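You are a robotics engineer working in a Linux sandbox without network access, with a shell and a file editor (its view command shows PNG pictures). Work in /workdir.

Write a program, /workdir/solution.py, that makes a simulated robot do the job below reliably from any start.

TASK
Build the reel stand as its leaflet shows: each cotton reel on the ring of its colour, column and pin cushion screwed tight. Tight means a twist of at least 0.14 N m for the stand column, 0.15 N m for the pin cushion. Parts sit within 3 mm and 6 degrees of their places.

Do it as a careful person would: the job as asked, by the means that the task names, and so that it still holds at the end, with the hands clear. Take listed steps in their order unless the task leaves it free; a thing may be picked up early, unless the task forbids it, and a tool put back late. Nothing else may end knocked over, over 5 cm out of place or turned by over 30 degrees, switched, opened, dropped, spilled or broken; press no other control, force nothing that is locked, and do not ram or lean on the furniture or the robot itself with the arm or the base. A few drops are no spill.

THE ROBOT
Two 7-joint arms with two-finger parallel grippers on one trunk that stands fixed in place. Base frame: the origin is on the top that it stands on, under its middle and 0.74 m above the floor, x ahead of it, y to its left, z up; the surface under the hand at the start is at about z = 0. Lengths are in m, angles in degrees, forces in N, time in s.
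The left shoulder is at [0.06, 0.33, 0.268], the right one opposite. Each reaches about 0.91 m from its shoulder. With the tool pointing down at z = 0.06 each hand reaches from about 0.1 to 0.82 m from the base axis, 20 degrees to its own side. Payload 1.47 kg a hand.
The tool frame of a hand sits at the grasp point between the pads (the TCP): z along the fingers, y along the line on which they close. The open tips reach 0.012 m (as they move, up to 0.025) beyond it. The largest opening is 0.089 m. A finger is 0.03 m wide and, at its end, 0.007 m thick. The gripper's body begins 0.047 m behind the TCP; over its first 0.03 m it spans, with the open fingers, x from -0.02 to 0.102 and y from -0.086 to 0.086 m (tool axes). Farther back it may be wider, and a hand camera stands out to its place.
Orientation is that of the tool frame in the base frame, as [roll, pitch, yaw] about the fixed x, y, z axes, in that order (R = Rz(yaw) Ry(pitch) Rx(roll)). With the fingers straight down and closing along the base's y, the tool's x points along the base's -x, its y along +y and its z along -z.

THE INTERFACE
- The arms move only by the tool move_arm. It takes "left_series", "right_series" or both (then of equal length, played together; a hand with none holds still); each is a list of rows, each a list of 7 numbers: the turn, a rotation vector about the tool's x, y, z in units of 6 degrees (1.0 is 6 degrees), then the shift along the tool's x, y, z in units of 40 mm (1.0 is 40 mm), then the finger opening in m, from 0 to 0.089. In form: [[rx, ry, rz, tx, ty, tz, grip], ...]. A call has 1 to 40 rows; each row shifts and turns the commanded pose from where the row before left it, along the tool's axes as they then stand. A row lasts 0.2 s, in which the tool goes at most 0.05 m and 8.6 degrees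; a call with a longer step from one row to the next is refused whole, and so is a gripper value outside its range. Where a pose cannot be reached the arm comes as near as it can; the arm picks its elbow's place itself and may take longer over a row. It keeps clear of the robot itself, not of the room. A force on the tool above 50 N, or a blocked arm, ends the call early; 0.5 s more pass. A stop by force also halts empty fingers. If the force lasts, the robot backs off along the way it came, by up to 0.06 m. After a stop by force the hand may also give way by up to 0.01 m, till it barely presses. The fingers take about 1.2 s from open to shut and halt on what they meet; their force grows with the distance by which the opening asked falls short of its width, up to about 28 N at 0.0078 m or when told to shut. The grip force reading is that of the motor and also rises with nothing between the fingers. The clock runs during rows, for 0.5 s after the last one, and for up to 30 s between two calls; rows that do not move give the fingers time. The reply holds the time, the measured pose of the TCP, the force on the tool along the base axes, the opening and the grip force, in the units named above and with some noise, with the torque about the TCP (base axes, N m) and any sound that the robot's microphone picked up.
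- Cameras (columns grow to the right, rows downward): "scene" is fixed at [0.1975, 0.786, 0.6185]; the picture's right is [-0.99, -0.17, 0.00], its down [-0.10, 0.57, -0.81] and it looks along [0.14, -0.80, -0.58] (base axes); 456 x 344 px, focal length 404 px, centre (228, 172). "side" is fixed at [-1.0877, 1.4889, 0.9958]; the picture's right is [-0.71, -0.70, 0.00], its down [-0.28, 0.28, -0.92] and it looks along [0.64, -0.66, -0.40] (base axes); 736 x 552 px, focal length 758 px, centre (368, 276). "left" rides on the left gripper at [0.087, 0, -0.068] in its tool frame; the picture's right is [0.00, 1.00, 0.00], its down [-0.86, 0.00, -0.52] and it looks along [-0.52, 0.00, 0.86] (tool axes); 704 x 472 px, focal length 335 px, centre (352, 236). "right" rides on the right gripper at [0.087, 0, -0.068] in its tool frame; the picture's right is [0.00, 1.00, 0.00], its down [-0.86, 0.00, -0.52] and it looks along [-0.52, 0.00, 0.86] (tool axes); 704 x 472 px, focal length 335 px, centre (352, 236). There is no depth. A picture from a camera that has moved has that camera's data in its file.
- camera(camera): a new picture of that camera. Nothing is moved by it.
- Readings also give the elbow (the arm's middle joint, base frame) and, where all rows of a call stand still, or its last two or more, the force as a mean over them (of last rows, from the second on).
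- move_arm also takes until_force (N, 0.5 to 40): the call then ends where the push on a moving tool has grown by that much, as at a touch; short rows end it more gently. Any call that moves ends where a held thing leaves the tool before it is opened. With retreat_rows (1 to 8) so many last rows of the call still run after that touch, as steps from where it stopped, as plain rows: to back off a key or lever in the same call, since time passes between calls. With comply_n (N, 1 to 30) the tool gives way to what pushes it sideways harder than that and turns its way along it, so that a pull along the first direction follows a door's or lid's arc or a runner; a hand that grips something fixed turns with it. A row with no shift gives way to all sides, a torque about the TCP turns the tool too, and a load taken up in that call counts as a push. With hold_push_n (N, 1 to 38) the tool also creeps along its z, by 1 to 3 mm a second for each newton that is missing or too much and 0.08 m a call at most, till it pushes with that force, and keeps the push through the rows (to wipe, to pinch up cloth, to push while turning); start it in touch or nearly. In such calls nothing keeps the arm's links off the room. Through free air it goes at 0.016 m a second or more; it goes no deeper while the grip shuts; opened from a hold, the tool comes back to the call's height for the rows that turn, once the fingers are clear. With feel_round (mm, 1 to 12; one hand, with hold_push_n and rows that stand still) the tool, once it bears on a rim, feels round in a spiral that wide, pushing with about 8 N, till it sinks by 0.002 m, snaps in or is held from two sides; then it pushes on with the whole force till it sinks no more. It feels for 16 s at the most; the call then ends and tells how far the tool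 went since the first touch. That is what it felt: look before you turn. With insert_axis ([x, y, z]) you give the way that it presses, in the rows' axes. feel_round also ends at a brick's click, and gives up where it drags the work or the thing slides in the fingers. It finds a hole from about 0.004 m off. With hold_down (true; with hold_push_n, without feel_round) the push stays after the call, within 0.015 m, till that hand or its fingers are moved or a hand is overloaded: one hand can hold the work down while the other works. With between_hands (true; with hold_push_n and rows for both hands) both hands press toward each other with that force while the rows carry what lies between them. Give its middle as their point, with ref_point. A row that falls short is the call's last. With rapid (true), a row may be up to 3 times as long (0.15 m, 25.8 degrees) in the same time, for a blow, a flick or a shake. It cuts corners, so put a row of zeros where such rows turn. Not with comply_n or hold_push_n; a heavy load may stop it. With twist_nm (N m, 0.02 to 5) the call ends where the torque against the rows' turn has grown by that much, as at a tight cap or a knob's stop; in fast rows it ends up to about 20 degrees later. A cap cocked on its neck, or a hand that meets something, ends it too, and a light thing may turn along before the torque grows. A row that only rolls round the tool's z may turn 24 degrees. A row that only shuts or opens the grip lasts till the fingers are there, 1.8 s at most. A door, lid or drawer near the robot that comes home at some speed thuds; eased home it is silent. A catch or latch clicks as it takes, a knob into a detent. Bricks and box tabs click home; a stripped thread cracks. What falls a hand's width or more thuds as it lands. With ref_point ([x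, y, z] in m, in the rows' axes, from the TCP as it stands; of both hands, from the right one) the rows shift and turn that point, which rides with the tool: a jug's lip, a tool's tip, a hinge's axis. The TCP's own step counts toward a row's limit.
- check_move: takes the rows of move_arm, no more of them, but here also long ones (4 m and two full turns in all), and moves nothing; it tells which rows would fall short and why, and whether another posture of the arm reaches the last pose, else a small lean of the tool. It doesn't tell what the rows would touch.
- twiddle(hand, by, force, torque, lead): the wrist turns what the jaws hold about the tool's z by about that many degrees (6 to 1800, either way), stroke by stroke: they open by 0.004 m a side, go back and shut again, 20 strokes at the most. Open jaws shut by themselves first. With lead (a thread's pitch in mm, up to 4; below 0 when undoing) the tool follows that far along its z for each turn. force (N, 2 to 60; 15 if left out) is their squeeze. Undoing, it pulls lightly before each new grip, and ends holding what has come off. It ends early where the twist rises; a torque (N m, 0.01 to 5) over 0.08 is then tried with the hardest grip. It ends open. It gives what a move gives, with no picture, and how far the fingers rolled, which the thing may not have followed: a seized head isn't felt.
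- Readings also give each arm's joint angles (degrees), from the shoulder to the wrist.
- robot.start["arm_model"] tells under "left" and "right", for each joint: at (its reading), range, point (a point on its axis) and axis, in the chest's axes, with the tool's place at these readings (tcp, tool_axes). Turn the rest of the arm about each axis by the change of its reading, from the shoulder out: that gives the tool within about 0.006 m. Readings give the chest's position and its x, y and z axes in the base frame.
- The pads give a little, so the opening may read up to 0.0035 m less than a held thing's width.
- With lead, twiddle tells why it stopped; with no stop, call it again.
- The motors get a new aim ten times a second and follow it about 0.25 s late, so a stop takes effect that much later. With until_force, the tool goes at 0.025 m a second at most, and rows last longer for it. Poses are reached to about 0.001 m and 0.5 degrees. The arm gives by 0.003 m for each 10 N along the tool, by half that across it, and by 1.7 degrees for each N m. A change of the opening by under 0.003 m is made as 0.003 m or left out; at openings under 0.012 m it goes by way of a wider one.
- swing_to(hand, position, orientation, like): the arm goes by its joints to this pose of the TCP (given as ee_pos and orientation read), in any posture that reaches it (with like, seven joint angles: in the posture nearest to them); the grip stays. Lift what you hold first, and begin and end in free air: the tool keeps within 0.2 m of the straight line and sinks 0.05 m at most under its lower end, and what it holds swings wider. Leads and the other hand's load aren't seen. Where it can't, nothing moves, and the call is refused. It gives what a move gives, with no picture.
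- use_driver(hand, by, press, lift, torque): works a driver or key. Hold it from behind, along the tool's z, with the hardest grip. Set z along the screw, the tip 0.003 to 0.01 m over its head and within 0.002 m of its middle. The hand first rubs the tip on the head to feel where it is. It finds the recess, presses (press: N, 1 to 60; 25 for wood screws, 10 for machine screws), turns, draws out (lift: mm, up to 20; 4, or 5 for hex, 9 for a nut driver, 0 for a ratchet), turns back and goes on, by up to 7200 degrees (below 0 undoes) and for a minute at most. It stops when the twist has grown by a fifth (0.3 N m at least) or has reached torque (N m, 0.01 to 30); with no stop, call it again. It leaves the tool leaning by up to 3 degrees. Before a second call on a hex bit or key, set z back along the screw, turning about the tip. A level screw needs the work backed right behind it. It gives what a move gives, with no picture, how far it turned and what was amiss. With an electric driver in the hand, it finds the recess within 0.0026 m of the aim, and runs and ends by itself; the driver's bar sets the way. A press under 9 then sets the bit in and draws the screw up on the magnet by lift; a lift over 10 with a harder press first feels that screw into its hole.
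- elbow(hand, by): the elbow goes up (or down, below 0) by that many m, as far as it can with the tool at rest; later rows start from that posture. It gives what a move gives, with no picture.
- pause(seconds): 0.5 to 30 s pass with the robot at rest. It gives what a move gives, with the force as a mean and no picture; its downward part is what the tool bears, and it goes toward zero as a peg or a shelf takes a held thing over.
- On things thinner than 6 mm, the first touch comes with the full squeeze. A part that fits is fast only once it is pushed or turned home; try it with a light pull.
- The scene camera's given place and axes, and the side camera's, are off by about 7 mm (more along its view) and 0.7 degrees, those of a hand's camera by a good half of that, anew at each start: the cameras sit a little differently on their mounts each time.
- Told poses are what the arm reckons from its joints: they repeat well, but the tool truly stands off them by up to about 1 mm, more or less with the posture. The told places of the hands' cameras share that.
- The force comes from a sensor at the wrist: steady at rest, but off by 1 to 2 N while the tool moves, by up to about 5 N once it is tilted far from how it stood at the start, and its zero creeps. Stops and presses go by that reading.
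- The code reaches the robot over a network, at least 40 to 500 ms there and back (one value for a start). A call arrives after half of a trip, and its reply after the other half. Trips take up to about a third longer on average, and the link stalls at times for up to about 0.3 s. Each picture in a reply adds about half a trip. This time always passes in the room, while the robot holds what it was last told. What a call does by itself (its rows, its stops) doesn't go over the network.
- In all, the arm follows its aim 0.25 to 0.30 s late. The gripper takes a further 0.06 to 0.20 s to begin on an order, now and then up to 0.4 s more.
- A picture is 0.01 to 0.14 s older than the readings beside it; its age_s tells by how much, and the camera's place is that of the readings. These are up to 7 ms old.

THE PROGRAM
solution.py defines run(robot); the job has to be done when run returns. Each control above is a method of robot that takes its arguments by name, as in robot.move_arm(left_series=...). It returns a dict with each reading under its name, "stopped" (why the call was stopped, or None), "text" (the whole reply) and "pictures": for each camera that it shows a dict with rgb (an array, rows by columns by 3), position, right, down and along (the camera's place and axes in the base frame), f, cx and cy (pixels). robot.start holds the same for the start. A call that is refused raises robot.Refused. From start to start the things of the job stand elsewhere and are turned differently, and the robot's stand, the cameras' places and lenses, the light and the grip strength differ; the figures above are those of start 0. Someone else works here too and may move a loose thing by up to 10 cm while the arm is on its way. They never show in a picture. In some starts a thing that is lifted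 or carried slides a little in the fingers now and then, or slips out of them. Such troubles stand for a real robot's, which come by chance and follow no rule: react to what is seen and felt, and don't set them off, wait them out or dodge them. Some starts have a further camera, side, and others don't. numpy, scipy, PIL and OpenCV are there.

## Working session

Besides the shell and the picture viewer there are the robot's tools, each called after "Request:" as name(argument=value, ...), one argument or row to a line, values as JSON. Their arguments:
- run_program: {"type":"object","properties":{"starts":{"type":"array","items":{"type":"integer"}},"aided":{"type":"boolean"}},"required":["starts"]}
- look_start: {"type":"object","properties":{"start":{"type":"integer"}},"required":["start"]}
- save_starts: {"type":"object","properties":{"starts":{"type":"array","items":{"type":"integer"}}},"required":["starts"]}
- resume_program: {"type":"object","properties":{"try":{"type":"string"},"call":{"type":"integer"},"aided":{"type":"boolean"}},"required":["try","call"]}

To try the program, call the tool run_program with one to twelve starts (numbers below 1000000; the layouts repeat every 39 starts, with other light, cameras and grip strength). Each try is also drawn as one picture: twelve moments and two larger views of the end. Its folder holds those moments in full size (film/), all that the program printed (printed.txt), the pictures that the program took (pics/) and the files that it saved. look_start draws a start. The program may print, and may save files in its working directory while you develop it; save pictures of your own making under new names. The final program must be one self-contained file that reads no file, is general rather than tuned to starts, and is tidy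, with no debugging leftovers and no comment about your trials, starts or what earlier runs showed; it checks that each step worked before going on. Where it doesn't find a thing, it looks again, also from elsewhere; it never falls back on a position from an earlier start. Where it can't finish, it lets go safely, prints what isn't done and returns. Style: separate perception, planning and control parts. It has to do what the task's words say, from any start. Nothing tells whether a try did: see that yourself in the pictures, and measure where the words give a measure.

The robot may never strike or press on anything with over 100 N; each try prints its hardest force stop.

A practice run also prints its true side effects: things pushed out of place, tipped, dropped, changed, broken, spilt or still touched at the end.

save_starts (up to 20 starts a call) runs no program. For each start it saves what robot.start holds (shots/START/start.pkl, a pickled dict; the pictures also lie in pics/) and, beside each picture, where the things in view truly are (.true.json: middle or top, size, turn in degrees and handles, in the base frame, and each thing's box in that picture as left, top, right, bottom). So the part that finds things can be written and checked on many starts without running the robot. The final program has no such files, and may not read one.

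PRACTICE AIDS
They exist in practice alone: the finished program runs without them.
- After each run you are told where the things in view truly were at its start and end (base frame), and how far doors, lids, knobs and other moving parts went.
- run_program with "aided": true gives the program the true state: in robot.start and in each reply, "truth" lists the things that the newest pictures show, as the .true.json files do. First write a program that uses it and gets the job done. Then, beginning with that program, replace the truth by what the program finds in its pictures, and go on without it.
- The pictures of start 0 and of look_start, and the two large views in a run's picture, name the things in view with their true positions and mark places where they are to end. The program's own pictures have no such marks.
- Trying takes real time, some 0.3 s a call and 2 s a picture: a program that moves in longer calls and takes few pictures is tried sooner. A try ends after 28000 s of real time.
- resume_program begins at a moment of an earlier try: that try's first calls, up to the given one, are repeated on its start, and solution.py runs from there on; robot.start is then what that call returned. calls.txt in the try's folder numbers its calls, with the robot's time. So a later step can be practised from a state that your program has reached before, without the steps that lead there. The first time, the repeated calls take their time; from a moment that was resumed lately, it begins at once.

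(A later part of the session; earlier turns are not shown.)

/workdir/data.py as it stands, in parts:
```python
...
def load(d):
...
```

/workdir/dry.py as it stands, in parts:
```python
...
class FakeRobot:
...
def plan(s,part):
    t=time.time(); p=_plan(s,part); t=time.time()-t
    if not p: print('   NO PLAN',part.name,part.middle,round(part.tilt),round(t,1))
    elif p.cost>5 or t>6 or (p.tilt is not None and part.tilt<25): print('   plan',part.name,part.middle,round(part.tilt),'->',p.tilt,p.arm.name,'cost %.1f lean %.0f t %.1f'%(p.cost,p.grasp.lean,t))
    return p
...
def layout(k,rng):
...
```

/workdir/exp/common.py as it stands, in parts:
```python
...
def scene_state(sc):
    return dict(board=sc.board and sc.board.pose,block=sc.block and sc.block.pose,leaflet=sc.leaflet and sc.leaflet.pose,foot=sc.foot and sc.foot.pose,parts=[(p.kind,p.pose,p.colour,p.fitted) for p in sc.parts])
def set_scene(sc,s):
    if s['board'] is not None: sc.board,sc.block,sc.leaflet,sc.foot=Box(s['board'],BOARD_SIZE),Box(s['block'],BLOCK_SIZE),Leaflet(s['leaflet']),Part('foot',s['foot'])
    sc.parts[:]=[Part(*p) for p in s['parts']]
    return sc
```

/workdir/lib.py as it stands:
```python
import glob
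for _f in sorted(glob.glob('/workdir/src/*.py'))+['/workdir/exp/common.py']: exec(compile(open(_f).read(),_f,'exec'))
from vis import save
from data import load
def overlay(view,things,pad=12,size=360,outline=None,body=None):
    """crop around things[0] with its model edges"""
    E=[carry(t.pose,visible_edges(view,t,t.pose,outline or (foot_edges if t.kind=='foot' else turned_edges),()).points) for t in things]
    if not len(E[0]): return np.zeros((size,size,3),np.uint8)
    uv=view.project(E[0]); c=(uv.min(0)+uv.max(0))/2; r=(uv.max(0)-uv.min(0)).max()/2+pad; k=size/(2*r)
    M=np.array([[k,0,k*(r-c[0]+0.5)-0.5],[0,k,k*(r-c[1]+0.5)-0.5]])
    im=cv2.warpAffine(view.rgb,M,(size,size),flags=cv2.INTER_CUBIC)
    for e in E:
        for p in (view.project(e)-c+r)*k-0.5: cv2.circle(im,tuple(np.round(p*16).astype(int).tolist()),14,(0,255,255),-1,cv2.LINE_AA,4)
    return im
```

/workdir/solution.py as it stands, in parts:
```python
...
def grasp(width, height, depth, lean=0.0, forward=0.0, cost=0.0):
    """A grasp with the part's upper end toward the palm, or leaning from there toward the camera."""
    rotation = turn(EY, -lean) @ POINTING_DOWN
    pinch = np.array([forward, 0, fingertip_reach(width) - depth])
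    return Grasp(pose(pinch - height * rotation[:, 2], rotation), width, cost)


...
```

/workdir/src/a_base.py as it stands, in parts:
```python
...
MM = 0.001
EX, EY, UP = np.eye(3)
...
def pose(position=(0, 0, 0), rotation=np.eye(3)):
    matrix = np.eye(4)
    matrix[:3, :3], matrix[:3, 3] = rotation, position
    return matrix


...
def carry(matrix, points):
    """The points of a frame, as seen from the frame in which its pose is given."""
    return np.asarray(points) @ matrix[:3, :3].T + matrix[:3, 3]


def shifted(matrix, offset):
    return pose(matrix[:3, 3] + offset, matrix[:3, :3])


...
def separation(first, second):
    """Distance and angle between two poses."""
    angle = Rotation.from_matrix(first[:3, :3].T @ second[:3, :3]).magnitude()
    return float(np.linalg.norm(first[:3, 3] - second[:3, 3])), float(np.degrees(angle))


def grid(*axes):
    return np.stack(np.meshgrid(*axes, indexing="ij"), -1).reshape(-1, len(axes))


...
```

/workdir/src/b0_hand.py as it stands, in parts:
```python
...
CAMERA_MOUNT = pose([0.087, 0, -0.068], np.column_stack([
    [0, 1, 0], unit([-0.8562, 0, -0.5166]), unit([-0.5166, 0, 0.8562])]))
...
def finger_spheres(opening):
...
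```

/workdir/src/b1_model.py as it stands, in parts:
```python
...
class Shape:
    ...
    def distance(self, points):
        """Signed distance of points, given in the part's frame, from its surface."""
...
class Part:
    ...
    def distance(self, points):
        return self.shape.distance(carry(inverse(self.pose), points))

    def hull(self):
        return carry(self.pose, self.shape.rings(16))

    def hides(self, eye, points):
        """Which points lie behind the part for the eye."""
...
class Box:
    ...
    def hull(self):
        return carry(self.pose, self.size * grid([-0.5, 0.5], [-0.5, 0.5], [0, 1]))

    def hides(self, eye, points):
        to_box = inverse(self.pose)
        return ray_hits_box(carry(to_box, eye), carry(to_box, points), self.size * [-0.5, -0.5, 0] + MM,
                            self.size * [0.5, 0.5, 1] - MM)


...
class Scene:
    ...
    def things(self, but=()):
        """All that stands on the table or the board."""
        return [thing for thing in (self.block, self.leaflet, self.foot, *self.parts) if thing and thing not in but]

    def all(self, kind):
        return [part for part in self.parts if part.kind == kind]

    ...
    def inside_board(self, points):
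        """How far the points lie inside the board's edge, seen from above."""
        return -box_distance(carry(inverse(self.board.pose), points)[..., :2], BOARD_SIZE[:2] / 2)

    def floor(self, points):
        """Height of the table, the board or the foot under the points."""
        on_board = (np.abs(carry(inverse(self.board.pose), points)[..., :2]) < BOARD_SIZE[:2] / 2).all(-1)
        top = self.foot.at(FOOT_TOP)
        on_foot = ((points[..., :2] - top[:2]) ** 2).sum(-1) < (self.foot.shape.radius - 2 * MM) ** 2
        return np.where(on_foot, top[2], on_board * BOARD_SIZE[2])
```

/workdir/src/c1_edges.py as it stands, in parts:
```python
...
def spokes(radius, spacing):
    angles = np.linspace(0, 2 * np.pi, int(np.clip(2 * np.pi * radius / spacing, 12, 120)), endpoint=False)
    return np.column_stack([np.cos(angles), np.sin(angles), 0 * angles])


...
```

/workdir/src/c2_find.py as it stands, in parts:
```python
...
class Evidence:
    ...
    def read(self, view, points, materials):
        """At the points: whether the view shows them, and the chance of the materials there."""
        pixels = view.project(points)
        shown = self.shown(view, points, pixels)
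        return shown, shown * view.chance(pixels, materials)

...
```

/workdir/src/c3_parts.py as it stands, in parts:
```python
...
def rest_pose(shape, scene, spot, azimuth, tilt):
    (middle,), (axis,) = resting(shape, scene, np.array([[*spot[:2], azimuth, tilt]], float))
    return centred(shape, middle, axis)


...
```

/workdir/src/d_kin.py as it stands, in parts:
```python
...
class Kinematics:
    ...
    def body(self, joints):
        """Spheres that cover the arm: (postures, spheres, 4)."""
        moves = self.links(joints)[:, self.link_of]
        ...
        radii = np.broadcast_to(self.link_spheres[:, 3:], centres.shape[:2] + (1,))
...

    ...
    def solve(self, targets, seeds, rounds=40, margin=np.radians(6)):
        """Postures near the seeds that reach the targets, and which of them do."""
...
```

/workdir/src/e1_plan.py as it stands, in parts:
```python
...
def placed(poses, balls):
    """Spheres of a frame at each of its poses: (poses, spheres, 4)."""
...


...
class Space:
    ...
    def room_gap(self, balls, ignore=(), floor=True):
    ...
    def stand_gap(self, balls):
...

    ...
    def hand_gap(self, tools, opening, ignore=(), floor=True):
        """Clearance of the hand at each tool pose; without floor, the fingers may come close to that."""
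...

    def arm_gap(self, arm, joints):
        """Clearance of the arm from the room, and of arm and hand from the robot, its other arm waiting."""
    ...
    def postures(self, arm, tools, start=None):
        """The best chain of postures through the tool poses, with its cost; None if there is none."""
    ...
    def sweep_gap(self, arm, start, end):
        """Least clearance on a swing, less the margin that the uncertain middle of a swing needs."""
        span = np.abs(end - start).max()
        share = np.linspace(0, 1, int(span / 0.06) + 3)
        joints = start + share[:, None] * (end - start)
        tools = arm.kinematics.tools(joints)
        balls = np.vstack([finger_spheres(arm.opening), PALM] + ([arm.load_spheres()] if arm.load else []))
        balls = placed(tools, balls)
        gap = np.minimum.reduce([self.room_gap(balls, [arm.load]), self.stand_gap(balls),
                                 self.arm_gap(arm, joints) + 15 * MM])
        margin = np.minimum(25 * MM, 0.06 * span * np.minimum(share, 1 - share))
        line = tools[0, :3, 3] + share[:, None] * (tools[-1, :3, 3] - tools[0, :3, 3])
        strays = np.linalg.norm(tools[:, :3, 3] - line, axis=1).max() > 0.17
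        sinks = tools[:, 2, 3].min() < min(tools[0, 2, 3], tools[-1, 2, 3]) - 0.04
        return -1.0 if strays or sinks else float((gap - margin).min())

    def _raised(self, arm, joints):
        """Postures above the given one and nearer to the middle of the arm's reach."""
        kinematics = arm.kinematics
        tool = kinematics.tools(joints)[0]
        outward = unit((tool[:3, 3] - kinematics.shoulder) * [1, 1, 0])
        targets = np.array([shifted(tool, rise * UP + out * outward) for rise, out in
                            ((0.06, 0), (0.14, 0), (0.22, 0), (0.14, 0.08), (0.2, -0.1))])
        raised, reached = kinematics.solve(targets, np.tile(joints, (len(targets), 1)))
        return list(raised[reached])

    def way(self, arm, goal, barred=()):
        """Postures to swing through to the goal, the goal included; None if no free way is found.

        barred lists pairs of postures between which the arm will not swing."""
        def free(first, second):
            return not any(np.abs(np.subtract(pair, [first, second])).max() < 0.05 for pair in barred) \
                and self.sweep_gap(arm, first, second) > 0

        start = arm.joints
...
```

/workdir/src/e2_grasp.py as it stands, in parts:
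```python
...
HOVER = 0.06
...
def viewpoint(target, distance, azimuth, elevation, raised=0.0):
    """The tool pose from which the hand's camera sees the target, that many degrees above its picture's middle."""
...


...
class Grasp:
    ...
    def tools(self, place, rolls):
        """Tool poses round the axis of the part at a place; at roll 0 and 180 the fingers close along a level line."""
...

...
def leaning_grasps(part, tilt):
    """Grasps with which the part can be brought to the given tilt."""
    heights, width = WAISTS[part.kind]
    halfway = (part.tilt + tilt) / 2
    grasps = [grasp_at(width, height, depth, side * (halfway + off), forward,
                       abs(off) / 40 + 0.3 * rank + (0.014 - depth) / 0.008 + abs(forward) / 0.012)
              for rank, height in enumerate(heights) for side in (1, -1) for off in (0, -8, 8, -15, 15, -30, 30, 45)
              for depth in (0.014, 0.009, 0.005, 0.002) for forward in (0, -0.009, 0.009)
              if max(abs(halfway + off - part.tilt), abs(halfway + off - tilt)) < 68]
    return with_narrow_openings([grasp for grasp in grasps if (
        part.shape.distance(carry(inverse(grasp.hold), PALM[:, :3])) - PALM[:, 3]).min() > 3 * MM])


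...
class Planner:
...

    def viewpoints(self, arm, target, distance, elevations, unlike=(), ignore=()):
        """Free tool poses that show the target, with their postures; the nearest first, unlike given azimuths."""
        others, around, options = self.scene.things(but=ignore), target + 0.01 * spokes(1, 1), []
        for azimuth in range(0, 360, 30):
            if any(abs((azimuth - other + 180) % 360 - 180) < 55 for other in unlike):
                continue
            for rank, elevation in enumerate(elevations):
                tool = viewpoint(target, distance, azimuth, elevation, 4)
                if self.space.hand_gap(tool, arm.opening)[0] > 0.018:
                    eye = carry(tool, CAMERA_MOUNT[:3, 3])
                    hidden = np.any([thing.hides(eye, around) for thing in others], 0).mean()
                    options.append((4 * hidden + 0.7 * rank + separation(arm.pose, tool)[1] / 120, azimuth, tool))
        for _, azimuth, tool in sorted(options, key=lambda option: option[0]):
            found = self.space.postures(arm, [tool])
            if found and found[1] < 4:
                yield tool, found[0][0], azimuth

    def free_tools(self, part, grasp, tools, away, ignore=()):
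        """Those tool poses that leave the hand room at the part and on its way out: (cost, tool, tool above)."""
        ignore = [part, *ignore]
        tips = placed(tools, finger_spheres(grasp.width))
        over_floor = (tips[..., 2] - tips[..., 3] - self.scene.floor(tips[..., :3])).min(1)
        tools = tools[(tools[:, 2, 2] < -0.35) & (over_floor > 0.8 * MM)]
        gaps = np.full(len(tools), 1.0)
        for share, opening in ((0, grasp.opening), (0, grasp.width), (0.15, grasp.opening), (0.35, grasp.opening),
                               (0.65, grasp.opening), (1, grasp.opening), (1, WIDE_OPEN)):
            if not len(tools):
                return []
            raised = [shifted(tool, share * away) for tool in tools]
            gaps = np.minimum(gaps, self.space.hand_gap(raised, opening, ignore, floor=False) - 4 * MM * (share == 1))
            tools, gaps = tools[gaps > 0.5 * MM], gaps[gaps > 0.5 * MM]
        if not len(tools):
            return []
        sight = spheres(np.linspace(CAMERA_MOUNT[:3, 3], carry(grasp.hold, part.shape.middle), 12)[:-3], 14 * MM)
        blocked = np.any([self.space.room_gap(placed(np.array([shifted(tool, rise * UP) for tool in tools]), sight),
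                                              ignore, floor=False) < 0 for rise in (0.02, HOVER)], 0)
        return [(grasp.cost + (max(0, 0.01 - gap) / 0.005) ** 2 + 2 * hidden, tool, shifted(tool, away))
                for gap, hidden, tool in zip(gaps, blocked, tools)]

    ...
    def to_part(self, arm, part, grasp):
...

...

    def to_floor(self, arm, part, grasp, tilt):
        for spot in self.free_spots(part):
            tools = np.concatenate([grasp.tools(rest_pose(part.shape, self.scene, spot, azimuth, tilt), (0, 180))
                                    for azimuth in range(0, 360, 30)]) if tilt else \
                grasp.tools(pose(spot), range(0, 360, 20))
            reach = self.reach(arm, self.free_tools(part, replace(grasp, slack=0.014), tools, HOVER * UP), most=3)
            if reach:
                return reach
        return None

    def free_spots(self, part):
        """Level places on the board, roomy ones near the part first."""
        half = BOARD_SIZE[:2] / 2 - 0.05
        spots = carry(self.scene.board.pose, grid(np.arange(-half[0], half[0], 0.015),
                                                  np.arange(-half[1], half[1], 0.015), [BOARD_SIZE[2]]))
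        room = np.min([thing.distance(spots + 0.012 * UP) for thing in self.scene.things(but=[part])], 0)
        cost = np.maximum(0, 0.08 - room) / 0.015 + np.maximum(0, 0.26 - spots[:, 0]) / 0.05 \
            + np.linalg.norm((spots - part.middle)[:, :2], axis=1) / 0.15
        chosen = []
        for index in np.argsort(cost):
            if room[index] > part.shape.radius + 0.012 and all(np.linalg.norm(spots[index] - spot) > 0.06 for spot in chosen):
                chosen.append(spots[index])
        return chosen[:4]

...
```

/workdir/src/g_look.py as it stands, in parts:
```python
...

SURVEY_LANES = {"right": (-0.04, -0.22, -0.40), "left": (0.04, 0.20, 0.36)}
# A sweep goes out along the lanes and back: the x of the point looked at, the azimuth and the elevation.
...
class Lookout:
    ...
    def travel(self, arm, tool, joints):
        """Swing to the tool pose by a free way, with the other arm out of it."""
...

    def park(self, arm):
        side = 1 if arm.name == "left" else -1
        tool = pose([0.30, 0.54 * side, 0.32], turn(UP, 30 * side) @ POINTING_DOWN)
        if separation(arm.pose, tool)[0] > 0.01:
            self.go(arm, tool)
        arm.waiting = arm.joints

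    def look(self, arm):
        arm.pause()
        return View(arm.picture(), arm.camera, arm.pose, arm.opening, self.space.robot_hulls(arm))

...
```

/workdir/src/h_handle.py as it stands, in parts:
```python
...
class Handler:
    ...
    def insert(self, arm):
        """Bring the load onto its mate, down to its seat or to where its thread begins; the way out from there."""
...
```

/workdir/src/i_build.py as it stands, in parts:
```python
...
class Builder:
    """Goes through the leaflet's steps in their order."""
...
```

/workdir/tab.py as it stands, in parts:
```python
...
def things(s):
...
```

```bash
cd /workdir && export OMP_NUM_THREADS=1 OPENBLAS_NUM_THREADS=1 && cat > /tmp/t.py <<'EOF'
import sys; sys.path.insert(0,'/workdir')
from dry import *
k=0
ts=layout(k,np.random.default_rng(k)); b=Builder(FakeRobot(pickle.load(open(f'shots/{k}/start.pkl','rb'))))
set_scene(b.scene,scene_state(ts)); lo=b.lookout
lo.park(lo.arms['left']); lo.park(lo.arms['right'])
for a in lo.arms.values():
    print(a.name,np.degrees(a.waiting).round(), np.degrees(a.kinematics.limits).round().tolist()); print(a.kinematics.body(a.waiting)[0].round(3))
r=lo.arms['right']; q=np.radians([62,27,12,83,-5,71,14]); print(r.kinematics.body(q)[0].round(3))
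print(r.kinematics.points, r.kinematics.axes)
EOF
python3 /tmp/t.py; python3 tab.py | head -50
```

```text
left [-96. -43.  38. 129.  25.  88. 143.] [[-175.0, 175.0], [-116.0, 118.0], [-175.0, 175.0], [-3.0, 181.0], [-175.0, 175.0], [-95.0, 178.0], [-175.0, 175.0]]
[[0.11  0.335 0.268 0.06 ]
 [0.01  0.325 0.268 0.06 ]
 [0.065 0.28  0.321 0.065]
 [0.07  0.23  0.375 0.065]
 [0.074 0.18  0.428 0.065]
 [0.079 0.13  0.482 0.065]
 [0.146 0.147 0.491 0.06 ]
 [0.071 0.18  0.529 0.06 ]
 [0.139 0.154 0.58  0.055]
 [0.165 0.217 0.578 0.055]
 [0.192 0.28  0.575 0.055]
 [0.218 0.344 0.572 0.055]
 [0.244 0.407 0.57  0.055]
 [0.308 0.454 0.567 0.052]
 [0.234 0.485 0.567 0.052]
 [0.3   0.54  0.56  0.048]
 [0.3   0.54  0.515 0.048]]
right [-96. -43.  37. 129.  25.  88. 143.] [[-175.0, 175.0], [-116.0, 118.0], [-175.0, 175.0], [-3.0, 181.0], [-175.0, 175.0], [-95.0, 178.0], [-175.0, 175.0]]
[[ 0.01  -0.325  0.268  0.06 ]
 [ 0.11  -0.335  0.268  0.06 ]
 [ 0.065 -0.28   0.321  0.065]
 [ 0.07  -0.23   0.375  0.065]
 [ 0.075 -0.18   0.428  0.065]
 [ 0.079 -0.13   0.481  0.065]
 [ 0.071 -0.18   0.529  0.06 ]
 [ 0.146 -0.147  0.491  0.06 ]
 [ 0.139 -0.154  0.58   0.055]
 [ 0.166 -0.217  0.578  0.055]
 [ 0.192 -0.28   0.575  0.055]
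 [ 0.218 -0.344  0.572  0.055]
 [ 0.245 -0.407  0.569  0.055]
 [ 0.234 -0.485  0.567  0.052]
 [ 0.308 -0.454  0.567  0.052]
 [ 0.3   -0.54   0.56   0.048]
 [ 0.3   -0.54   0.515  0.048]]
[[ 0.104 -0.354  0.268  0.06 ]
 [ 0.016 -0.307  0.268  0.06 ]
 [ 0.076 -0.301  0.333  0.065]
 [ 0.091 -0.271  0.398  0.065]
 [ 0.107 -0.242  0.464  0.065]
 [ 0.123 -0.213  0.529  0.065]
 [ 0.177 -0.18   0.501  0.06 ]
 [ 0.092 -0.154  0.51   0.06 ]
 [ 0.149 -0.144  0.578  0.055]
 [ 0.166 -0.082  0.556  0.055]
 [ 0.183 -0.02   0.533  0.055]
 [ 0.2    0.043  0.51   0.055]
 [ 0.217  0.105  0.487  0.055]
 [ 0.273  0.156  0.464  0.052]
 [ 0.196  0.178  0.465  0.052]
 [ 0.254  0.24   0.457  0.048]
 [ 0.254  0.24   0.412  0.048]]
[[ 0.0601 -0.3301  0.2678]
 [ 0.0601 -0.3301  0.2678]
 [ 0.0551 -0.3327  0.5608]
 [ 0.0993 -0.3043  0.5618]
 [ 0.3927 -0.1159  0.52  ]
 [ 0.3927 -0.1159  0.52  ]
 [ 0.4567 -0.0749  0.4231]] [[ 0.      0.      1.    ]
 [-0.4591  0.8884  0.    ]
 [-0.0171 -0.0088  0.9998]
 [-0.5403  0.8415 -0.0018]
 [ 0.7931  0.5086 -0.3351]
 [-0.5398  0.8418 -0.0001]
 [ 0.0003  0.0001 -1.    ]]
0 F (192,36,29 t6) C (337,333,25 t91) D (204,234,18 t12) U (388,-260,38 t0) T (285,-186,20 t0) 
    R (368,-93,31 t0) (199,-108,31 t0) (309,-234,31 t0) (439,19,31 t0) (385,-350,22 t0) P 5 [0.42, 0.161, 0.049] [0.428, 0.321] L [('aflet', [0.61, -0.02], -90.0)]
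1 F (340,-120,30 t0) C (283,203,23 t83) D (189,-181,17 t10) U (460,-162,38 t0) T (368,-377,20 t0) 
    R (234,-467,14 t90) (180,-25,22 t0) (326,-233,31 t0) (272,-303,31 t0) (307,-489,14 t90) P 5 [0.415, 0.005, 0.049] [0.415, 0.165] L []
2 F (290,30,30 t0) C (120,-38,20 t98) D (239,308,19 t0) U (216,-262,38 t0) T (132,100,11 t0) 
    R (262,-123,31 t0) (419,145,31 t0) (349,-271,31 t0) (432,-328,22 t0) (295,-222,31 t0) P 5 [0.365, 0.155, 0.049] [0.365, 0.315] L [('aflet', [0.556, -0.022], -91.0)]
3 F (339,-75,30 t0) C (464,46,25 t91) D (194,229,18 t13) U (97,-144,28 t165) T (467,-160,20 t0) 
    R (358,-209,31 t0) (268,93,31 t0) (374,-377,31 t0) (254,-338,31 t0) (268,-426,14 t90) P 5 [0.413, 0.051, 0.049] [0.412, 0.211] L []
4 F (334,-51,30 t0) C (171,-5,20 t98) D (182,99,18 t13) U (422,-436,29 t0) T (236,-391,10 t90) 
    R (324,-326,31 t0) (430,-315,31 t0) (452,-25,31 t0) (220,-186,31 t0) (487,-463,22 t0) P 5 [0.401, 0.078, 0.049] [0.391, 0.238] L [('aflet', [0.612, -0.115], -89.0)]
5 F (291,46,30 t0) C (136,35,22 t84) D (162,199,19 t0) U (395,-105,38 t0) T (161,-157,20 t0) 
    R (124,-66,14 t90) (430,143,31 t0) (238,-314,22 t0) (113,-212,14 t90) (317,-139,31 t0) P 5 [0.366, 0.171, 0.049] [0.366, 0.331] L [('aflet', [0.571, 0.033], -90.0)]
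6 F (335,-18,30 t0) C (460,344,16 t91) D (189,285,19 t0) U (186,-328,29 t0) T (172,-148,11 t130) 
    R (169,-78,14 t90) (328,-180,31 t0) (266,-378,22 t0) (265,-138,31 t0) (497,58,23 t63) P 5 [0.407, 0.109, 0.049] [0.402, 0.269] L []
7 F (296,35,30 t0) C (277,260,25 t91) D (162,160,19 t0) U (301,174,38 t0) T (306,-123,20 t0) 
    R (258,-324,22 t0) (438,-300,22 t0) (167,-204,31 t0) (422,-110,31 t0) (426,4,31 t0) P 5 [0.369, 0.161, 0.049] [0.366, 0.321] L [('aflet', [0.566, 0.026], -91.0)]
8 F (305,-51,30 t0) C (274,325,20 t98) D (193,89,17 t11) U (343,-253,38 t0) T (228,-363,11 t0) 
    R (157,-327,14 t90) (277,-379,22 t0) (437,-224,31 t0) (226,-217,31 t0) (207,-166,31 t0) P 5 [0.418, 0.11, 0.049] [0.42, 0.27] L []
9 F (353,-9,30 t0) C (386,338,16 t91) D (217,154,19 t0) U (327,-146,38 t0) T (183,-6,11 t0) 
    R (409,-274,31 t0) (321,-368,22 t0) (185,-175,14 t90) (480,-51,31 t0) (235,-94,31 t0) P 5 [0.427, 0.116, 0.049] [0.426, 0.276] L []
10 F (204,-90,30 t0) C (218,281,19 t97) D (200,112,19 t0) U (213,-380,38 t0) T (460,-332,11 t0) 
    R (361,-320,31 t0) (287,-256,31 t0) (180,-284,31 t0) (191,-234,31 t0) (394,-52,31 t0) P 5 [0.359, 0.048, 0.049] [0.362, 0.208] L []
11 F (340,-20,30 t0) C (347,242,25 t91) D (181,191,16 t9) U (185,-192,29 t0) T (361,-297,20 t0) 
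    R (448,-30,31 t0) (217,-26,31 t0) (255,-158,31 t0) (400,-240,31 t0) (562,-291,22 t0) P 5 [0.415, 0.105, 0.049] [0.415, 0.265] L [('aflet', [0.618, -0.008], -89.0)]
12 F (296,-47,30 t0) C (525,219,16 t91) D (186,277,17 t11) U (195,-456,28 t165) T (277,-209,20 t0) 
    R (473,-151,14 t90) (190,-209,31 t0) (385,-151,31 t0) (333,-238,31 t0) (181,-153,31 t0) P 5 [0.364, 0.081, 0.049] [0.356, 0.241] L [('aflet', [0.6, -0.079], -88.0)]
13 F (337,5,30 t0) C (144,164,16 t91) D (303,293,19 t0) U (203,-171,38 t0) T (432,-226,20 t0) 
    R (253,-355,22 t0) (345,-106,31 t0) (455,-310,31 t0) (404,-181,31 t0) (228,-69,31 t0) P 5 [0.411, 0.13, 0.049] [0.41, 0.29] L []
14 F (325,-7,30 t0) C (439,343,16 t91) D (300,140,19 t0) U (309,-259,38 t0) T (285,-118,20 t0) 
    R (189,-100,31 t0) (188,-366,22 t0) (191,-271,31 t0) (493,-267,14 t90) (392,-258,31 t0) P 5 [0.403, 0.117, 0.049] [0.407, 0.277] L [('aflet', [0.607, -0.012], -92.0)]
15 F (342,-68,30 t0) C (116,47,16 t91) D (184,-157,16 t9) U (167,-376,23 t67) T (364,-421,11 t0) 
    R (421,-386,31 t0) (458,-118,31 t0) (481,-211,31 t0) (508,-352,14 t90) (352,-369,31 t0) P 5 [0.416, 0.057, 0.049] [0.414, 0.217] L [('aflet', [0.617, -0.094], -89.0)]
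16 F (325,-122,30 t0) C (133,113,20 t98) D (193,210,19 t0) U (161,-9,38 t0) T (291,-371,20 t0) 
    R (125,-125,14 t90) (431,-421,22 t0) (171,-281,31 t0) (321,-270,31 t0) (457,-348,14 t90) P 5 [0.375, 0.055, 0.049] [0.381, 0.215] L []
17 F (214,-9,30 t0) C (269,304,22 t84) D (298,190,19 t0) U (466,-30,38 t0) T (347,-138,20 t0) 
    R (246,-390,14 t90) (359,-342,31 t0) (164,-285,14 t90) (352,-196,31 t0) (207,-138,31 t0) P 5 [0.412, 0.09, 0.049] [0.408, 0.25] L [('aflet', [0.616, -0.014], -88.0)]
18 F (324,42,30 t0) C (325,172,25 t91) D (180,-10,17 t12) U (440,-136,38 t0) T (165,-151,11 t131) 
    R (242,210,31 t0) (162,-246,14 t90) (323,-227,31 t0) (425,-304,14 t90) (465,-217,31 t0) P 5 [0.39, 0.172, 0.049] [0.38, 0.332] L []
19 F (200,-179,30 t0) C (530,73,16 t91) D (210,173,17 t10) U (393,-464,38 t0) T (268,-458,20 t0) 
    R (379,-181,31 t0) (163,-318,14 t90) (338,-256,31 t0) (317,-438,31 t0) (156,-422,14 t90) P 5 [0.384, -0.021, 0.049] [0.371, 0.139] L [('aflet', [0.599, -0.182], -91.0)]
20 F (273,-21,30 t0) C (205,307,24 t92) D (270,193,19 t0) U (251,-273,38 t0) T (158,53,20 t0) 
    R (150,6,31 t0) (417,-144,31 t0) (358,-251,31 t0) (450,-278,14 t90) (110,-164,14 t90) P 5 [0.365, 0.118, 0.049] [0.37, 0.278] L []
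21 F (324,-93,30 t0) C (319,192,25 t91) D (205,50,19 t0) U (183,-221,38 t0) T (234,-301,20 t0) 
    R (344,-226,31 t0) (326,-469,22 t0) (198,-111,31 t0) (278,-352,31 t0) (401,-460,22 t0) P 5 [0.405, 0.028, 0.049] [0.413, 0.188] L [('board', [0.324, -0.093], -93.0)]
22 F (331,-35,30 t0) C (437,379,16 t91) D (330,145,19 t0) U (306,-375,29 t0) T (377,-250,20 t0) 
    R (220,64,31 t0) (194,-58,31 t0) (376,-150,31 t0) (155,-278,14 t90) (381,-393,14 t90) P 5 [0.408, 0.089, 0.049] [0.41, 0.249] L []
23 F (247,-89,30 t0) C (484,9,20 t98) D (223,92,19 t0) U (251,-466,29 t0) T (324,-386,20 t0) 
    R (394,-42,31 t0) (369,-156,31 t0) (488,-146,14 t90) (200,-388,31 t0) (268,-276,31 t0) P 5 [0.394, 0.039, 0.049] [0.395, 0.199] L []
24 F (300,2,30 t0) C (175,26,24 t91) D (212,168,19 t0) U (115,-237,28 t165) T (425,-373,11 t0) 
    R (189,-21,31 t0) (479,-378,22 t0) (466,-274,31 t0) (338,-374,22 t0) (190,-71,31 t0) P 5 [0.361, 0.134, 0.049] [0.344, 0.293] L [('aflet', [0.6, 0.031], -93.0)]Exception ignored on flushing sys.stdout:
BrokenPipeError: [Errno 32] Broken pipe
```

View /workdir/start0/pics/000_side.png

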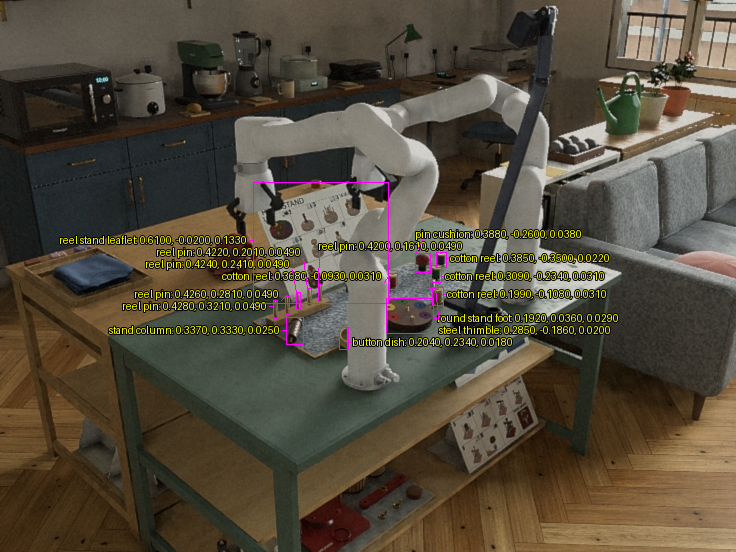

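```bash
cd /workdir && export OMP_NUM_THREADS=1 OPENBLAS_NUM_THREADS=1 && python3 - <<'EOF'
import re
p='src/g_look.py'; s=open(p).read()
old=s[s.index("    def park(self, arm):"):s.index("    def look(self, arm):")]
new='''    def park(self, arm):
        if np.abs(arm.joints - PARKED).max() > 0.3:
            self.travel(arm, arm.kinematics.tools(PARKED)[0], PARKED)
        arm.waiting = arm.joints

'''
s=s.replace(old,new)
s=s.replace('SURVEY_LANES = {','PARKED = np.radians([-58, -4, 0, 112, 0, 72, 0])\nSURVEY_LANES = {',1)
open(p,'w').write(s)
p='src/e1_plan.py'; s=open(p).read()
old=s[s.index("        gap = np.minimum.reduce([self.room_gap(balls, [arm.load])"):s.index("        line = tools[0, :3, 3]")]
new='''        gaps = np.array([self.room_gap(balls, [arm.load]), self.stand_gap(balls), self.arm_gap(arm, joints) + 15 * MM])
        margin = np.minimum(25 * MM, 0.06 * span * np.minimum(share, 1 - share))
        cramped_start = np.minimum(0, gaps[:, :1] - 6 * MM) * np.clip(2 - 2.5 * share, 0, 1)
'''
s=s.replace(old,new).replace("float((gap - margin).min())","float((gaps - margin - cramped_start).min())")
open(p,'w').write(s)
EOF
python3 /tmp/t.py | head -19; (timeout 550 python3 dbg_way.py 0 3 > /tmp/a.txt 2>&1 & timeout 550 python3 dbg_way.py 7 37 > /tmp/b.txt 2>&1; wait); head -40 /tmp/a.txt | cut -c1-200; head -40 /tmp/b.txt | cut -c1-200
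```

```text
left [-58.  -4.   0. 112.   0.  72.   0.] [[-175.0, 175.0], [-116.0, 118.0], [-175.0, 175.0], [-3.0, 181.0], [-175.0, 175.0], [-95.0, 178.0], [-175.0, 175.0]]
[[0.102 0.303 0.268 0.06 ]
 [0.017 0.356 0.268 0.06 ]
 [0.057 0.326 0.341 0.065]
 [0.054 0.321 0.414 0.065]
 [0.052 0.317 0.487 0.065]
 [0.049 0.313 0.56  0.065]
 [0.115 0.333 0.564 0.06 ]
 [0.039 0.381 0.564 0.06 ]
 [0.09  0.377 0.638 0.055]
 [0.124 0.433 0.616 0.055]
 [0.159 0.488 0.595 0.055]
 [0.193 0.543 0.574 0.055]
 [0.228 0.598 0.553 0.055]
 [0.296 0.632 0.532 0.052]
 [0.228 0.675 0.532 0.052]
 [0.302 0.718 0.525 0.048]
 [0.302 0.718 0.48  0.048]]
right [-58.  -4.   0. 112.   0.  72.   0.] [[-175.0, 175.0], [-116.0, 118.0], [-175.0, 175.0], [-3.0, 181.0], [-175.0, 175.0], [-95.0, 178.0], [-175.0, 175.0]]
layout 0 shift [ 0.046 -0.006  0.   ]
   plan dish [0.204  0.234  0.0176] 12 -> 0 right cost 3.3 lean 14 t 11.0
Setback with the last check: the foot cannot be looked at.
   missing [] swings 83 t 29
layout 3 shift None
   plan column [0.464  0.046  0.0249] 91 -> 0 left cost 7.9 lean 53 t 3.0
   plan dish [0.194  0.229  0.0183] 13 -> 0 right cost 3.2 lean 14 t 9.8
Setback with the last check: the foot cannot be looked at.
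   missing [] swings 105 t 41
layout 7 shift None
   plan column [0.277  0.26   0.0249] 91 -> 0 left cost 10.0 lean 60 t 20.3
NOWAY left None from [ 0.1623 -0.1959  0.1023] [  38.   30.   46.  109.  -26.   53. -144.] to [ 0.167  -0.204   0.1187] [ 78.  21.   0. 108.  -0.  51. -11.]
    direct span 2.31 gaps [-0.002, -0.023, -0.002] at [np.float64(0.43), np.float64(0.78), np.float64(0.82)] stray 0.022 sink 0.013
    up span 0.32 gaps [0.044, 0.024, 0.01] at [np.float64(0.0), np.float64(0.43), np.float64(0.43)] stray 0.008 sink 0.000
    down span 0.36 gaps [0.058, 0.022, -0.017] at [np.float64(1.0), np.float64(0.5), np.float64(0.5)] stray 0.006 sink 0.000
    across span 2.42 gaps [0.182, -0.026, -0.032] at [np.float64(0.38), np.float64(0.71), np.float64(0.74)] stray 0.018 sink 0.011
Setback with the green reel: there is no free way for the arm.
Setback with the last check: the foot cannot be looked at.
   missing [] swings 89 t 39
layout 37 shift None
   plan column [0.277  0.306  0.0225] 88 -> 0 left cost 5.5 lean 59 t 2.5
   plan blue reel [ 0.216 -0.374  0.022] 0 -> 0 left cost 3.0 lean 15 t 16.6
   NO PLAN thimble [ 0.132  -0.163   0.0095] 90 2.2
Setback with the thimble: there is no way to take it.
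   only 0 views of cushion [ 0.042  -0.211   0.0224]
   plan cushion [ 0.042  -0.211   0.0224] 73 -> 0 left cost 6.7 lean 66 t 2.7
Setback with the last check: the foot cannot be looked at.
   missing [] swings 93 t 38
```

```bash
cd /workdir && export OMP_NUM_THREADS=1 OPENBLAS_NUM_THREADS=1 && python3 - <<'EOF'
p='src/e1_plan.py'; s=open(p).read()
old=s[s.index("    def _raised(self, arm, joints):"):s.index("    def way(self, arm, goal")]
new='''    def _raised(self, arm, joints):
        """Free postures above the given one, with the tool turned the same."""
        kinematics = arm.kinematics
        tool = kinematics.tools(joints)[0]
        offsets = [0.05 * UP, 0.12 * UP, 0.22 * UP] + [rise * UP + out * side for side in (EX, EY, -EX, -EY)
                                                       for rise, out in ((0.04, 0.05), (0.14, 0.11))]
        targets = np.array([shifted(tool, offset) for offset in offsets])
        raised, reached = kinematics.solve(targets, np.tile(joints, (len(targets), 1)))
        return list(raised[reached & (self.arm_gap(arm, raised) > 0) & (self.hand_gap(targets, arm.opening, [arm.load]) > 0)])

'''
s=s.replace(old,new)
open(p,'w').write(s)
p='src/g_look.py'; s=open(p).read()
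s=s.replace("PARKED = np.radians([-58,","PARKED = np.radians([-52,")
open(p,'w').write(s)
p='src/e2_grasp.py'; s=open(p).read()
old=s[s.index("    def viewpoints(self"):s.index("    def free_tools(self")]
new='''    def viewpoints(self, arm, target, distance, elevations, unlike=(), ignore=()):
        """Free tool poses that show the target, with their postures; the nearest first, unlike given azimuths."""
        others, around = self.scene.things(but=ignore), target + 0.01 * spokes(1, 1)
        azimuths = [azimuth for azimuth in range(0, 360, 30)
                    if all(abs((azimuth - other + 180) % 360 - 180) > 55 for other in unlike)]
        for farther, lower in ((0, 0), (0.05, 0), (0.11, 0), (0.08, 15), (0.18, 10)):
            options = []
            for azimuth, rank in grid(azimuths, range(len(elevations))):
                tool = viewpoint(target, distance + farther, azimuth, elevations[rank] - lower, 4)
                if self.space.hand_gap(tool, arm.opening)[0] > 0.018:
                    eye = carry(tool, CAMERA_MOUNT[:3, 3])
                    hidden = np.any([thing.hides(eye, around) for thing in others], 0).mean()
                    options.append((4 * hidden + 0.7 * rank + separation(arm.pose, tool)[1] / 120, azimuth, tool))
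            for cost, azimuth, tool in sorted(options, key=lambda option: option[0]):
                found = cost < 4 and self.space.postures(arm, [tool])
                if found and found[1] < 4:
                    yield tool, found[0][0], azimuth

'''
s=s.replace(old,new)
open(p,'w').write(s)
EOF
cat > /tmp/t.py <<'EOF'
import sys; sys.path.insert(0,'/workdir')
from dry import *
k=37
ts=layout(k,np.random.default_rng(k)); b=Builder(FakeRobot(pickle.load(open(f'shots/{k}/start.pkl','rb'))))
set_scene(b.scene,scene_state(ts)); lo=b.lookout
lo.park(lo.arms['left']); lo.park(lo.arms['right'])
p=b.scene.all('thimble')[0]; print(p.middle,p.axis,b.scene.inside_board(p.middle))
G=leaning_grasps(p,0); print(len(G))
n=0
for g in G:
    tools=g.tools(p.pose,(0,180,-15,15,165,195,-30,30,150,210))
    o=b.planner.free_tools(p,g,tools,HOVER*UP)
    if o:
        n+=1
        if n<12: print(round(g.lean),g.cost,len(o),[bool(b.planner.to_part(a,p,g)) for a in lo.arms.values()])
print(n)
for t in b.scene.things([p]): print(getattr(t,'name',t.__class__.__name__), t.distance(p.hull()).min())
EOF
python3 /tmp/t.py
```

```text
[ 0.132  -0.163   0.0095] [-0.5    0.866  0.   ] -0.056684039270933406
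240
60 1.875 1 [True, True]
53 2.0749999999999997 1 [True, True]
60 2.25 1 [True, True]
53 2.4499999999999997 3 [True, True]
60 2.625 3 [True, True]
60 2.875 1 [True, True]
53 3.0749999999999997 1 [True, True]
60 3.25 1 [True, True]
53 3.4499999999999997 3 [True, True]
60 3.625 3 [True, True]
10
Box 0.35202530184978975
Leaflet 0.3430158543163112
foot 0.1018617246520113
pin for the purple ring 0.4999194024192536
red reel 0.38588933116767904
pin for the blue ring 0.4666684755843943
yellow reel 0.2606128587530189
pin for the green ring 0.4339690489091034
green reel 0.15364781642048114
pin for the yellow ring 0.40319292204764534
blue reel 0.19676751082625002
pin for the red ring 0.3734651015746519
purple reel 0.2456938793620527
dish 0.27519295581665604
column 0.45664803971209006
cushion 0.06462058437573967
```

```bash
cd /workdir && export OMP_NUM_THREADS=1 OPENBLAS_NUM_THREADS=1 && python3 - <<'EOF'
p='src/e2_grasp.py'; s=open(p).read()
s=s.replace('''        ignore = [part, *ignore]
        tips = placed(tools, finger_spheres(grasp.width))
        over_floor = (tips[..., 2] - tips[..., 3] - self.scene.floor(tips[..., :3])).min(1)
        tools = tools[(tools[:, 2, 2] < -0.35) & (over_floor > 0.8 * MM)]
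''','''        ignore = [part, *ignore]
        tools = tools[(tools[:, 2, 2] < -0.35) & (self.over_floor(tools, grasp) > 0.8 * MM)]
''')
s=s.replace('''    def free_tools(self''','''    def over_floor(self, tools, grasp):
        tips = placed(tools, finger_spheres(grasp.width))
        return (tips[..., 2] - tips[..., 3] - self.scene.floor(tips[..., :3])).min(1)

    def free_tools(self''')
old=s[s.index("    def to_floor(self"):s.index("    def free_spots(self")]
new='''    def to_floor(self, arm, part, grasp, tilt):
        """A place to set the part down. The thimble is so low that the fingers may touch the board just before it."""
        for spot in self.free_spots(part):
            tools = np.concatenate([grasp.tools(rest_pose(part.shape, self.scene, spot, azimuth, tilt), (0, 180))
                                    for azimuth in range(0, 360, 30)]) if tilt else \\
                grasp.tools(pose(spot), range(0, 360, 20))
            lift = np.clip(MM - self.over_floor(tools, grasp).max(), 0, 8 * MM if part.kind == "thimble" else 0)
            tools[:, 2, 3] += lift
            reach = self.reach(arm, self.free_tools(part, replace(grasp, slack=0.014), tools, HOVER * UP), most=3)
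            if reach:
                return replace(reach, cost=reach.cost + lift / 0.004)
        return None

'''
s=s.replace(old,new)
s=s.replace('''    halfway = (part.tilt + tilt) / 2
''','''    halfway = (part.tilt + tilt) / 2
    forwards = MM * np.array([0, -3, 3, -6, 6, -9, 9] if part.kind == "thimble" else [0, -9, 9])
''').replace("for forward in (0, -0.009, 0.009)","for forward in forwards")
open(p,'w').write(s)
p='dry.py'; s=open(p).read()
s=s.replace("elif p.cost>5 or t>6 or (p.tilt is not None and part.tilt<25):","elif p.cost>6 or t>8 or (p.tilt is not None and (part.tilt<25 or part.kind=='thimble')):")
s=s.replace("'cost %.1f lean %.0f t %.1f'%(p.cost,p.grasp.lean,t)","'cost %.1f (g %.1f pick %.1f) lean %.0f t %.1f'%(p.cost,p.grasp.cost,p.reach.cost,p.grasp.lean,t)")
open(p,'w').write(s)
EOF
(timeout 570 python3 dbg_way.py 37 4 6 18 36 0 1 2 3 5 > /tmp/a.txt 2>&1 & timeout 570 python3 dbg_way.py 7 8 9 10 11 12 13 14 15 16 > /tmp/b.txt 2>&1; wait); head -60 /tmp/a.txt | cut -c1-170; head -60 /tmp/b.txt | cut -c1-170
```

```text
layout 37 shift None
   plan blue reel [ 0.216 -0.374  0.022] 0 -> 0 left cost 3.0 (g 0.4 pick 1.8) lean 15 t 9.3
   NO PLAN thimble [ 0.132  -0.163   0.0095] 90 2.7
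Setback with the thimble: there is no way to take it.
   plan cushion [ 0.042  -0.211   0.0224] 73 -> 0 left cost 6.4 (g 1.4 pick 4.5) lean 66 t 2.1
   missing [] swings 100 t 25
layout 4 shift None
NOWAY right None from [ 0.3103 -0.0995  0.2142] [ 41. -24.   1. 143.   1.  62. 147.] to [ 0.236  -0.4004  0.0808] [-104.  -35.   64.  160. -136.  -46. -169.]
    direct span 5.52 gaps [0.025, 0.055, 0.046] at [np.float64(0.91), np.float64(1.0), np.float64(1.0)] stray 0.285 sink 0.000
    up span 0.35 gaps [0.073, 0.188, 0.196] at [np.float64(0.0), np.float64(0.43), np.float64(0.0)] stray 0.005 sink 0.000
    down span 0.42 gaps [0.057, 0.051, 0.033] at [np.float64(1.0), np.float64(0.56), np.float64(0.56)] stray 0.008 sink 0.000
    across span 5.43 gaps [0.142, 0.055, 0.041] at [np.float64(0.7), np.float64(1.0), np.float64(1.0)] stray 0.356 sink 0.000
   plan thimble [ 0.236  -0.391   0.0095] 90 -> 0 right cost 6.0 (g 1.9 pick 2.1) lean 60 t 2.7
   missing [] swings 90 t 28
layout 6 shift None
   plan column [0.46   0.344  0.0159] 91 -> 0 right cost 7.1 (g 1.4 pick 4.7) lean 60 t 1.8
   plan purple reel [0.497  0.058  0.0232] 63 -> 0 right cost 12.5 (g 3.2 pick 8.9) lean 32 t 7.1
   plan thimble [ 0.172  -0.148   0.0109] 130 -> 90 left cost 3.3 (g 1.1 pick 1.6) lean 110 t 1.1
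   plan thimble [ 0.2652 -0.1705  0.0185] 90 -> 0 right cost 5.7 (g 1.9 pick 2.1) lean 60 t 3.4
   plan dish [0.189 0.285 0.019] 0 -> 0 right cost 3.9 (g 1.3 pick 1.9) lean 8 t 21.5
   plan cushion [ 0.186 -0.328  0.029] 0 -> 0 left cost 2.5 (g 0.8 pick 1.0) lean 30 t 6.7
   missing [] swings 115 t 67
layout 18 shift None
   plan thimble [ 0.165 -0.151  0.011] 131 -> 90 left cost 4.1 (g 1.3 pick 1.7) lean 119 t 3.9
   plan thimble [ 0.2602 -0.1566  0.0185] 90 -> 0 left cost 7.0 (g 2.0 pick 2.5) lean 45 t 4.7
   missing [] swings 103 t 37
layout 36 shift None
   NO PLAN thimble [ 0.492  -0.11    0.0095] 90 2.3
Setback with the thimble: there is no way to take it.
   plan dish [0.2    0.256  0.0183] 11 -> 0 right cost 3.2 (g 1.1 pick 1.9) lean 5 t 6.6
   missing [] swings 92 t 29
layout 0 shift [ 0.046 -0.006  0.   ]
   plan dish [0.204  0.234  0.0176] 12 -> 0 right cost 3.3 (g 1.3 pick 1.8) lean 14 t 15.4
   missing [] swings 86 t 39
layout 1 shift None
   missing [] swings 94 t 25
layout 2 shift None
   plan column [ 0.12   -0.038   0.0202] 98 -> 0 left cost 7.1 (g 2.2 pick 4.5) lean 64 t 2.7
   missing [] swings 78 t 13
layout 3 shift None
   plan column [0.464  0.046  0.0249] 91 -> 0 left cost 7.9 (g 1.6 pick 5.7) lean 53 t 1.9
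   plan dish [0.194  0.229  0.0183] 13 -> 0 right cost 3.2 (g 1.3 pick 1.6) lean 14 t 6.0
   missing [] swings 108 t 27
layout 5 shift None
   NO PLAN red reel [ 0.124  -0.066   0.0148] 90 2.0
   NO PLAN red reel [ 0.124  -0.066   0.0148] 90 2.0
Setback with the red reel: there is no way to take it.
   NO PLAN blue reel [ 0.113  -0.212   0.0148] 90 2.0
Setback with the blue reel: there is no way to take it.
   missing [] swings 88 t 24
layout 7 shift None
   plan column [0.277  0.26   0.0249] 91 -> 0 left cost 10.0 (g 2.6 pick 6.6) lean 60 t 30.6
   plan green reel [ 0.167 -0.204  0.031] 0 -> 0 left cost 0.1 (g 0.0 pick 0.1) lean 0 t 7.2
   missing [] swings 91 t 61
layout 8 shift None
   NO PLAN red reel [ 0.157  -0.327   0.0148] 90 2.9
   NO PLAN red reel [ 0.157  -0.327   0.0148] 90 3.0
Setback with the red reel: there is no way to take it.
   missing [] swings 90 t 62
layout 9 shift None
   missing [] swings 92 t 28
layout 10 shift None
   plan green reel [ 0.18  -0.284  0.031] 0 -> 0 right cost 4.5 (g 0.8 pick 2.9) lean 30 t 8.0
   plan blue reel [ 0.191 -0.234  0.031] 0 -> 0 left cost 0.8 (g 0.2 pick 0.3) lean 8 t 3.9
   plan thimble [ 0.46  -0.332  0.011] 0 -> 0 right cost 7.5 (g 1.4 pick 5.5) lean 0 t 7.5
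   plan thimble [ 0.3674 -0.3322  0.02  ] 0 -> None right cost 6.4 (g 0.0 pick 0.7) lean 0 t 2.6
   plan cushion [ 0.213 -0.38   0.038] 0 -> 0 left cost 3.7 (g 0.4 pick 2.2) lean 15 t 8.1
   missing [] swings 106 t 46
layout 11 shift None
   plan dish [0.181  0.191  0.0156] 9 -> 0 right cost 2.6 (g 1.1 pick 1.5) lean 5 t 3.1
   missing [] swings 80 t 11
layout 12 shift None
   NO PLAN column [0.525  0.219  0.0159] 91 2.1
Setback with the column: there is no way to take it.
   NO PLAN column [0.525  0.219  0.0159] 91 2.3
Setback with the column: there is no way to take it.
   missing ['the column', 'the pin for the purple ring', 'the pin for the blue ring', 'the pin for the green ring', 'the pin for the yellow ring', 'the pin for the red ri
layout 13 shift None
NOWAY left None from [ 0.2449 -0.3503  0.0933] [  68.   62.   15.   45.  -13.   75. -131.] to [ 0.253  -0.355   0.1147] [ 58.  72.  58.  36. -54.  87. -47.]
    direct span 1.46 gaps [0.017, -0.018, -0.007] at [np.float64(0.35), np.float64(0.38), np.float64(0.31)] stray 0.021 sink 0.002
    up span 0.62 gaps [0.044, 0.032, -0.006] at [np.float64(0.0), np.float64(0.08), np.float64(0.5)] stray 0.015 sink 0.000
    down span 0.67 gaps [0.063, 0.049, 0.035] at [np.float64(1.0), np.float64(0.46), np.float64(0.46)] stray 0.021 sink 0.000
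    across span 1.62 gaps [0.161, -0.001, -0.035] at [np.float64(0.43), np.float64(0.64), np.float64(0.61)] stray 0.038 sink 0.021
Setback with the red reel: there is no free way for the arm.
   MOVE SHORT [ 0.2449 -0.3503  0.22  ]
   missing [] swings 86 t 21
layout 14 shift None
   plan yellow reel [ 0.188 -0.366  0.022] 0 -> 0 left cost 2.5 (g 0.4 pick 2.0) lean 15 t 15.6
   plan green reel [ 0.191 -0.271  0.031] 0 -> 0 left cost 1.0 (g 0.4 pick 0.5) lean 15 t 6.2
   missing [] swings 96 t 42
layout 15 shift None
   plan column [0.116  0.047  0.0159] 91 -> 0 left cost 7.2 (g 1.7 pick 4.7) lean 53 t 3.0
   plan blue reel [ 0.508  -0.352   0.0148] 90 -> 0 right cost 10.2 (g 2.6 pick 7.3) lean 45 t 7.7
   missing [] swings 92 t 37
layout 16 shift None
   NO PLAN red reel [ 0.125  -0.125   0.0148] 90 3.5
Setback with the red reel: there is no way to take it.
   plan green reel [ 0.171 -0.281  0.031] 0 -> 0 left cost 3.1 (g 0.8 pick 1.1) lean 30 t 11.2
   NO PLAN purple reel [ 0.457  -0.348   0.0148] 90 2.4
Setback with the purple reel: there is no way to take it.
   missing [] swings 84 t 38
```

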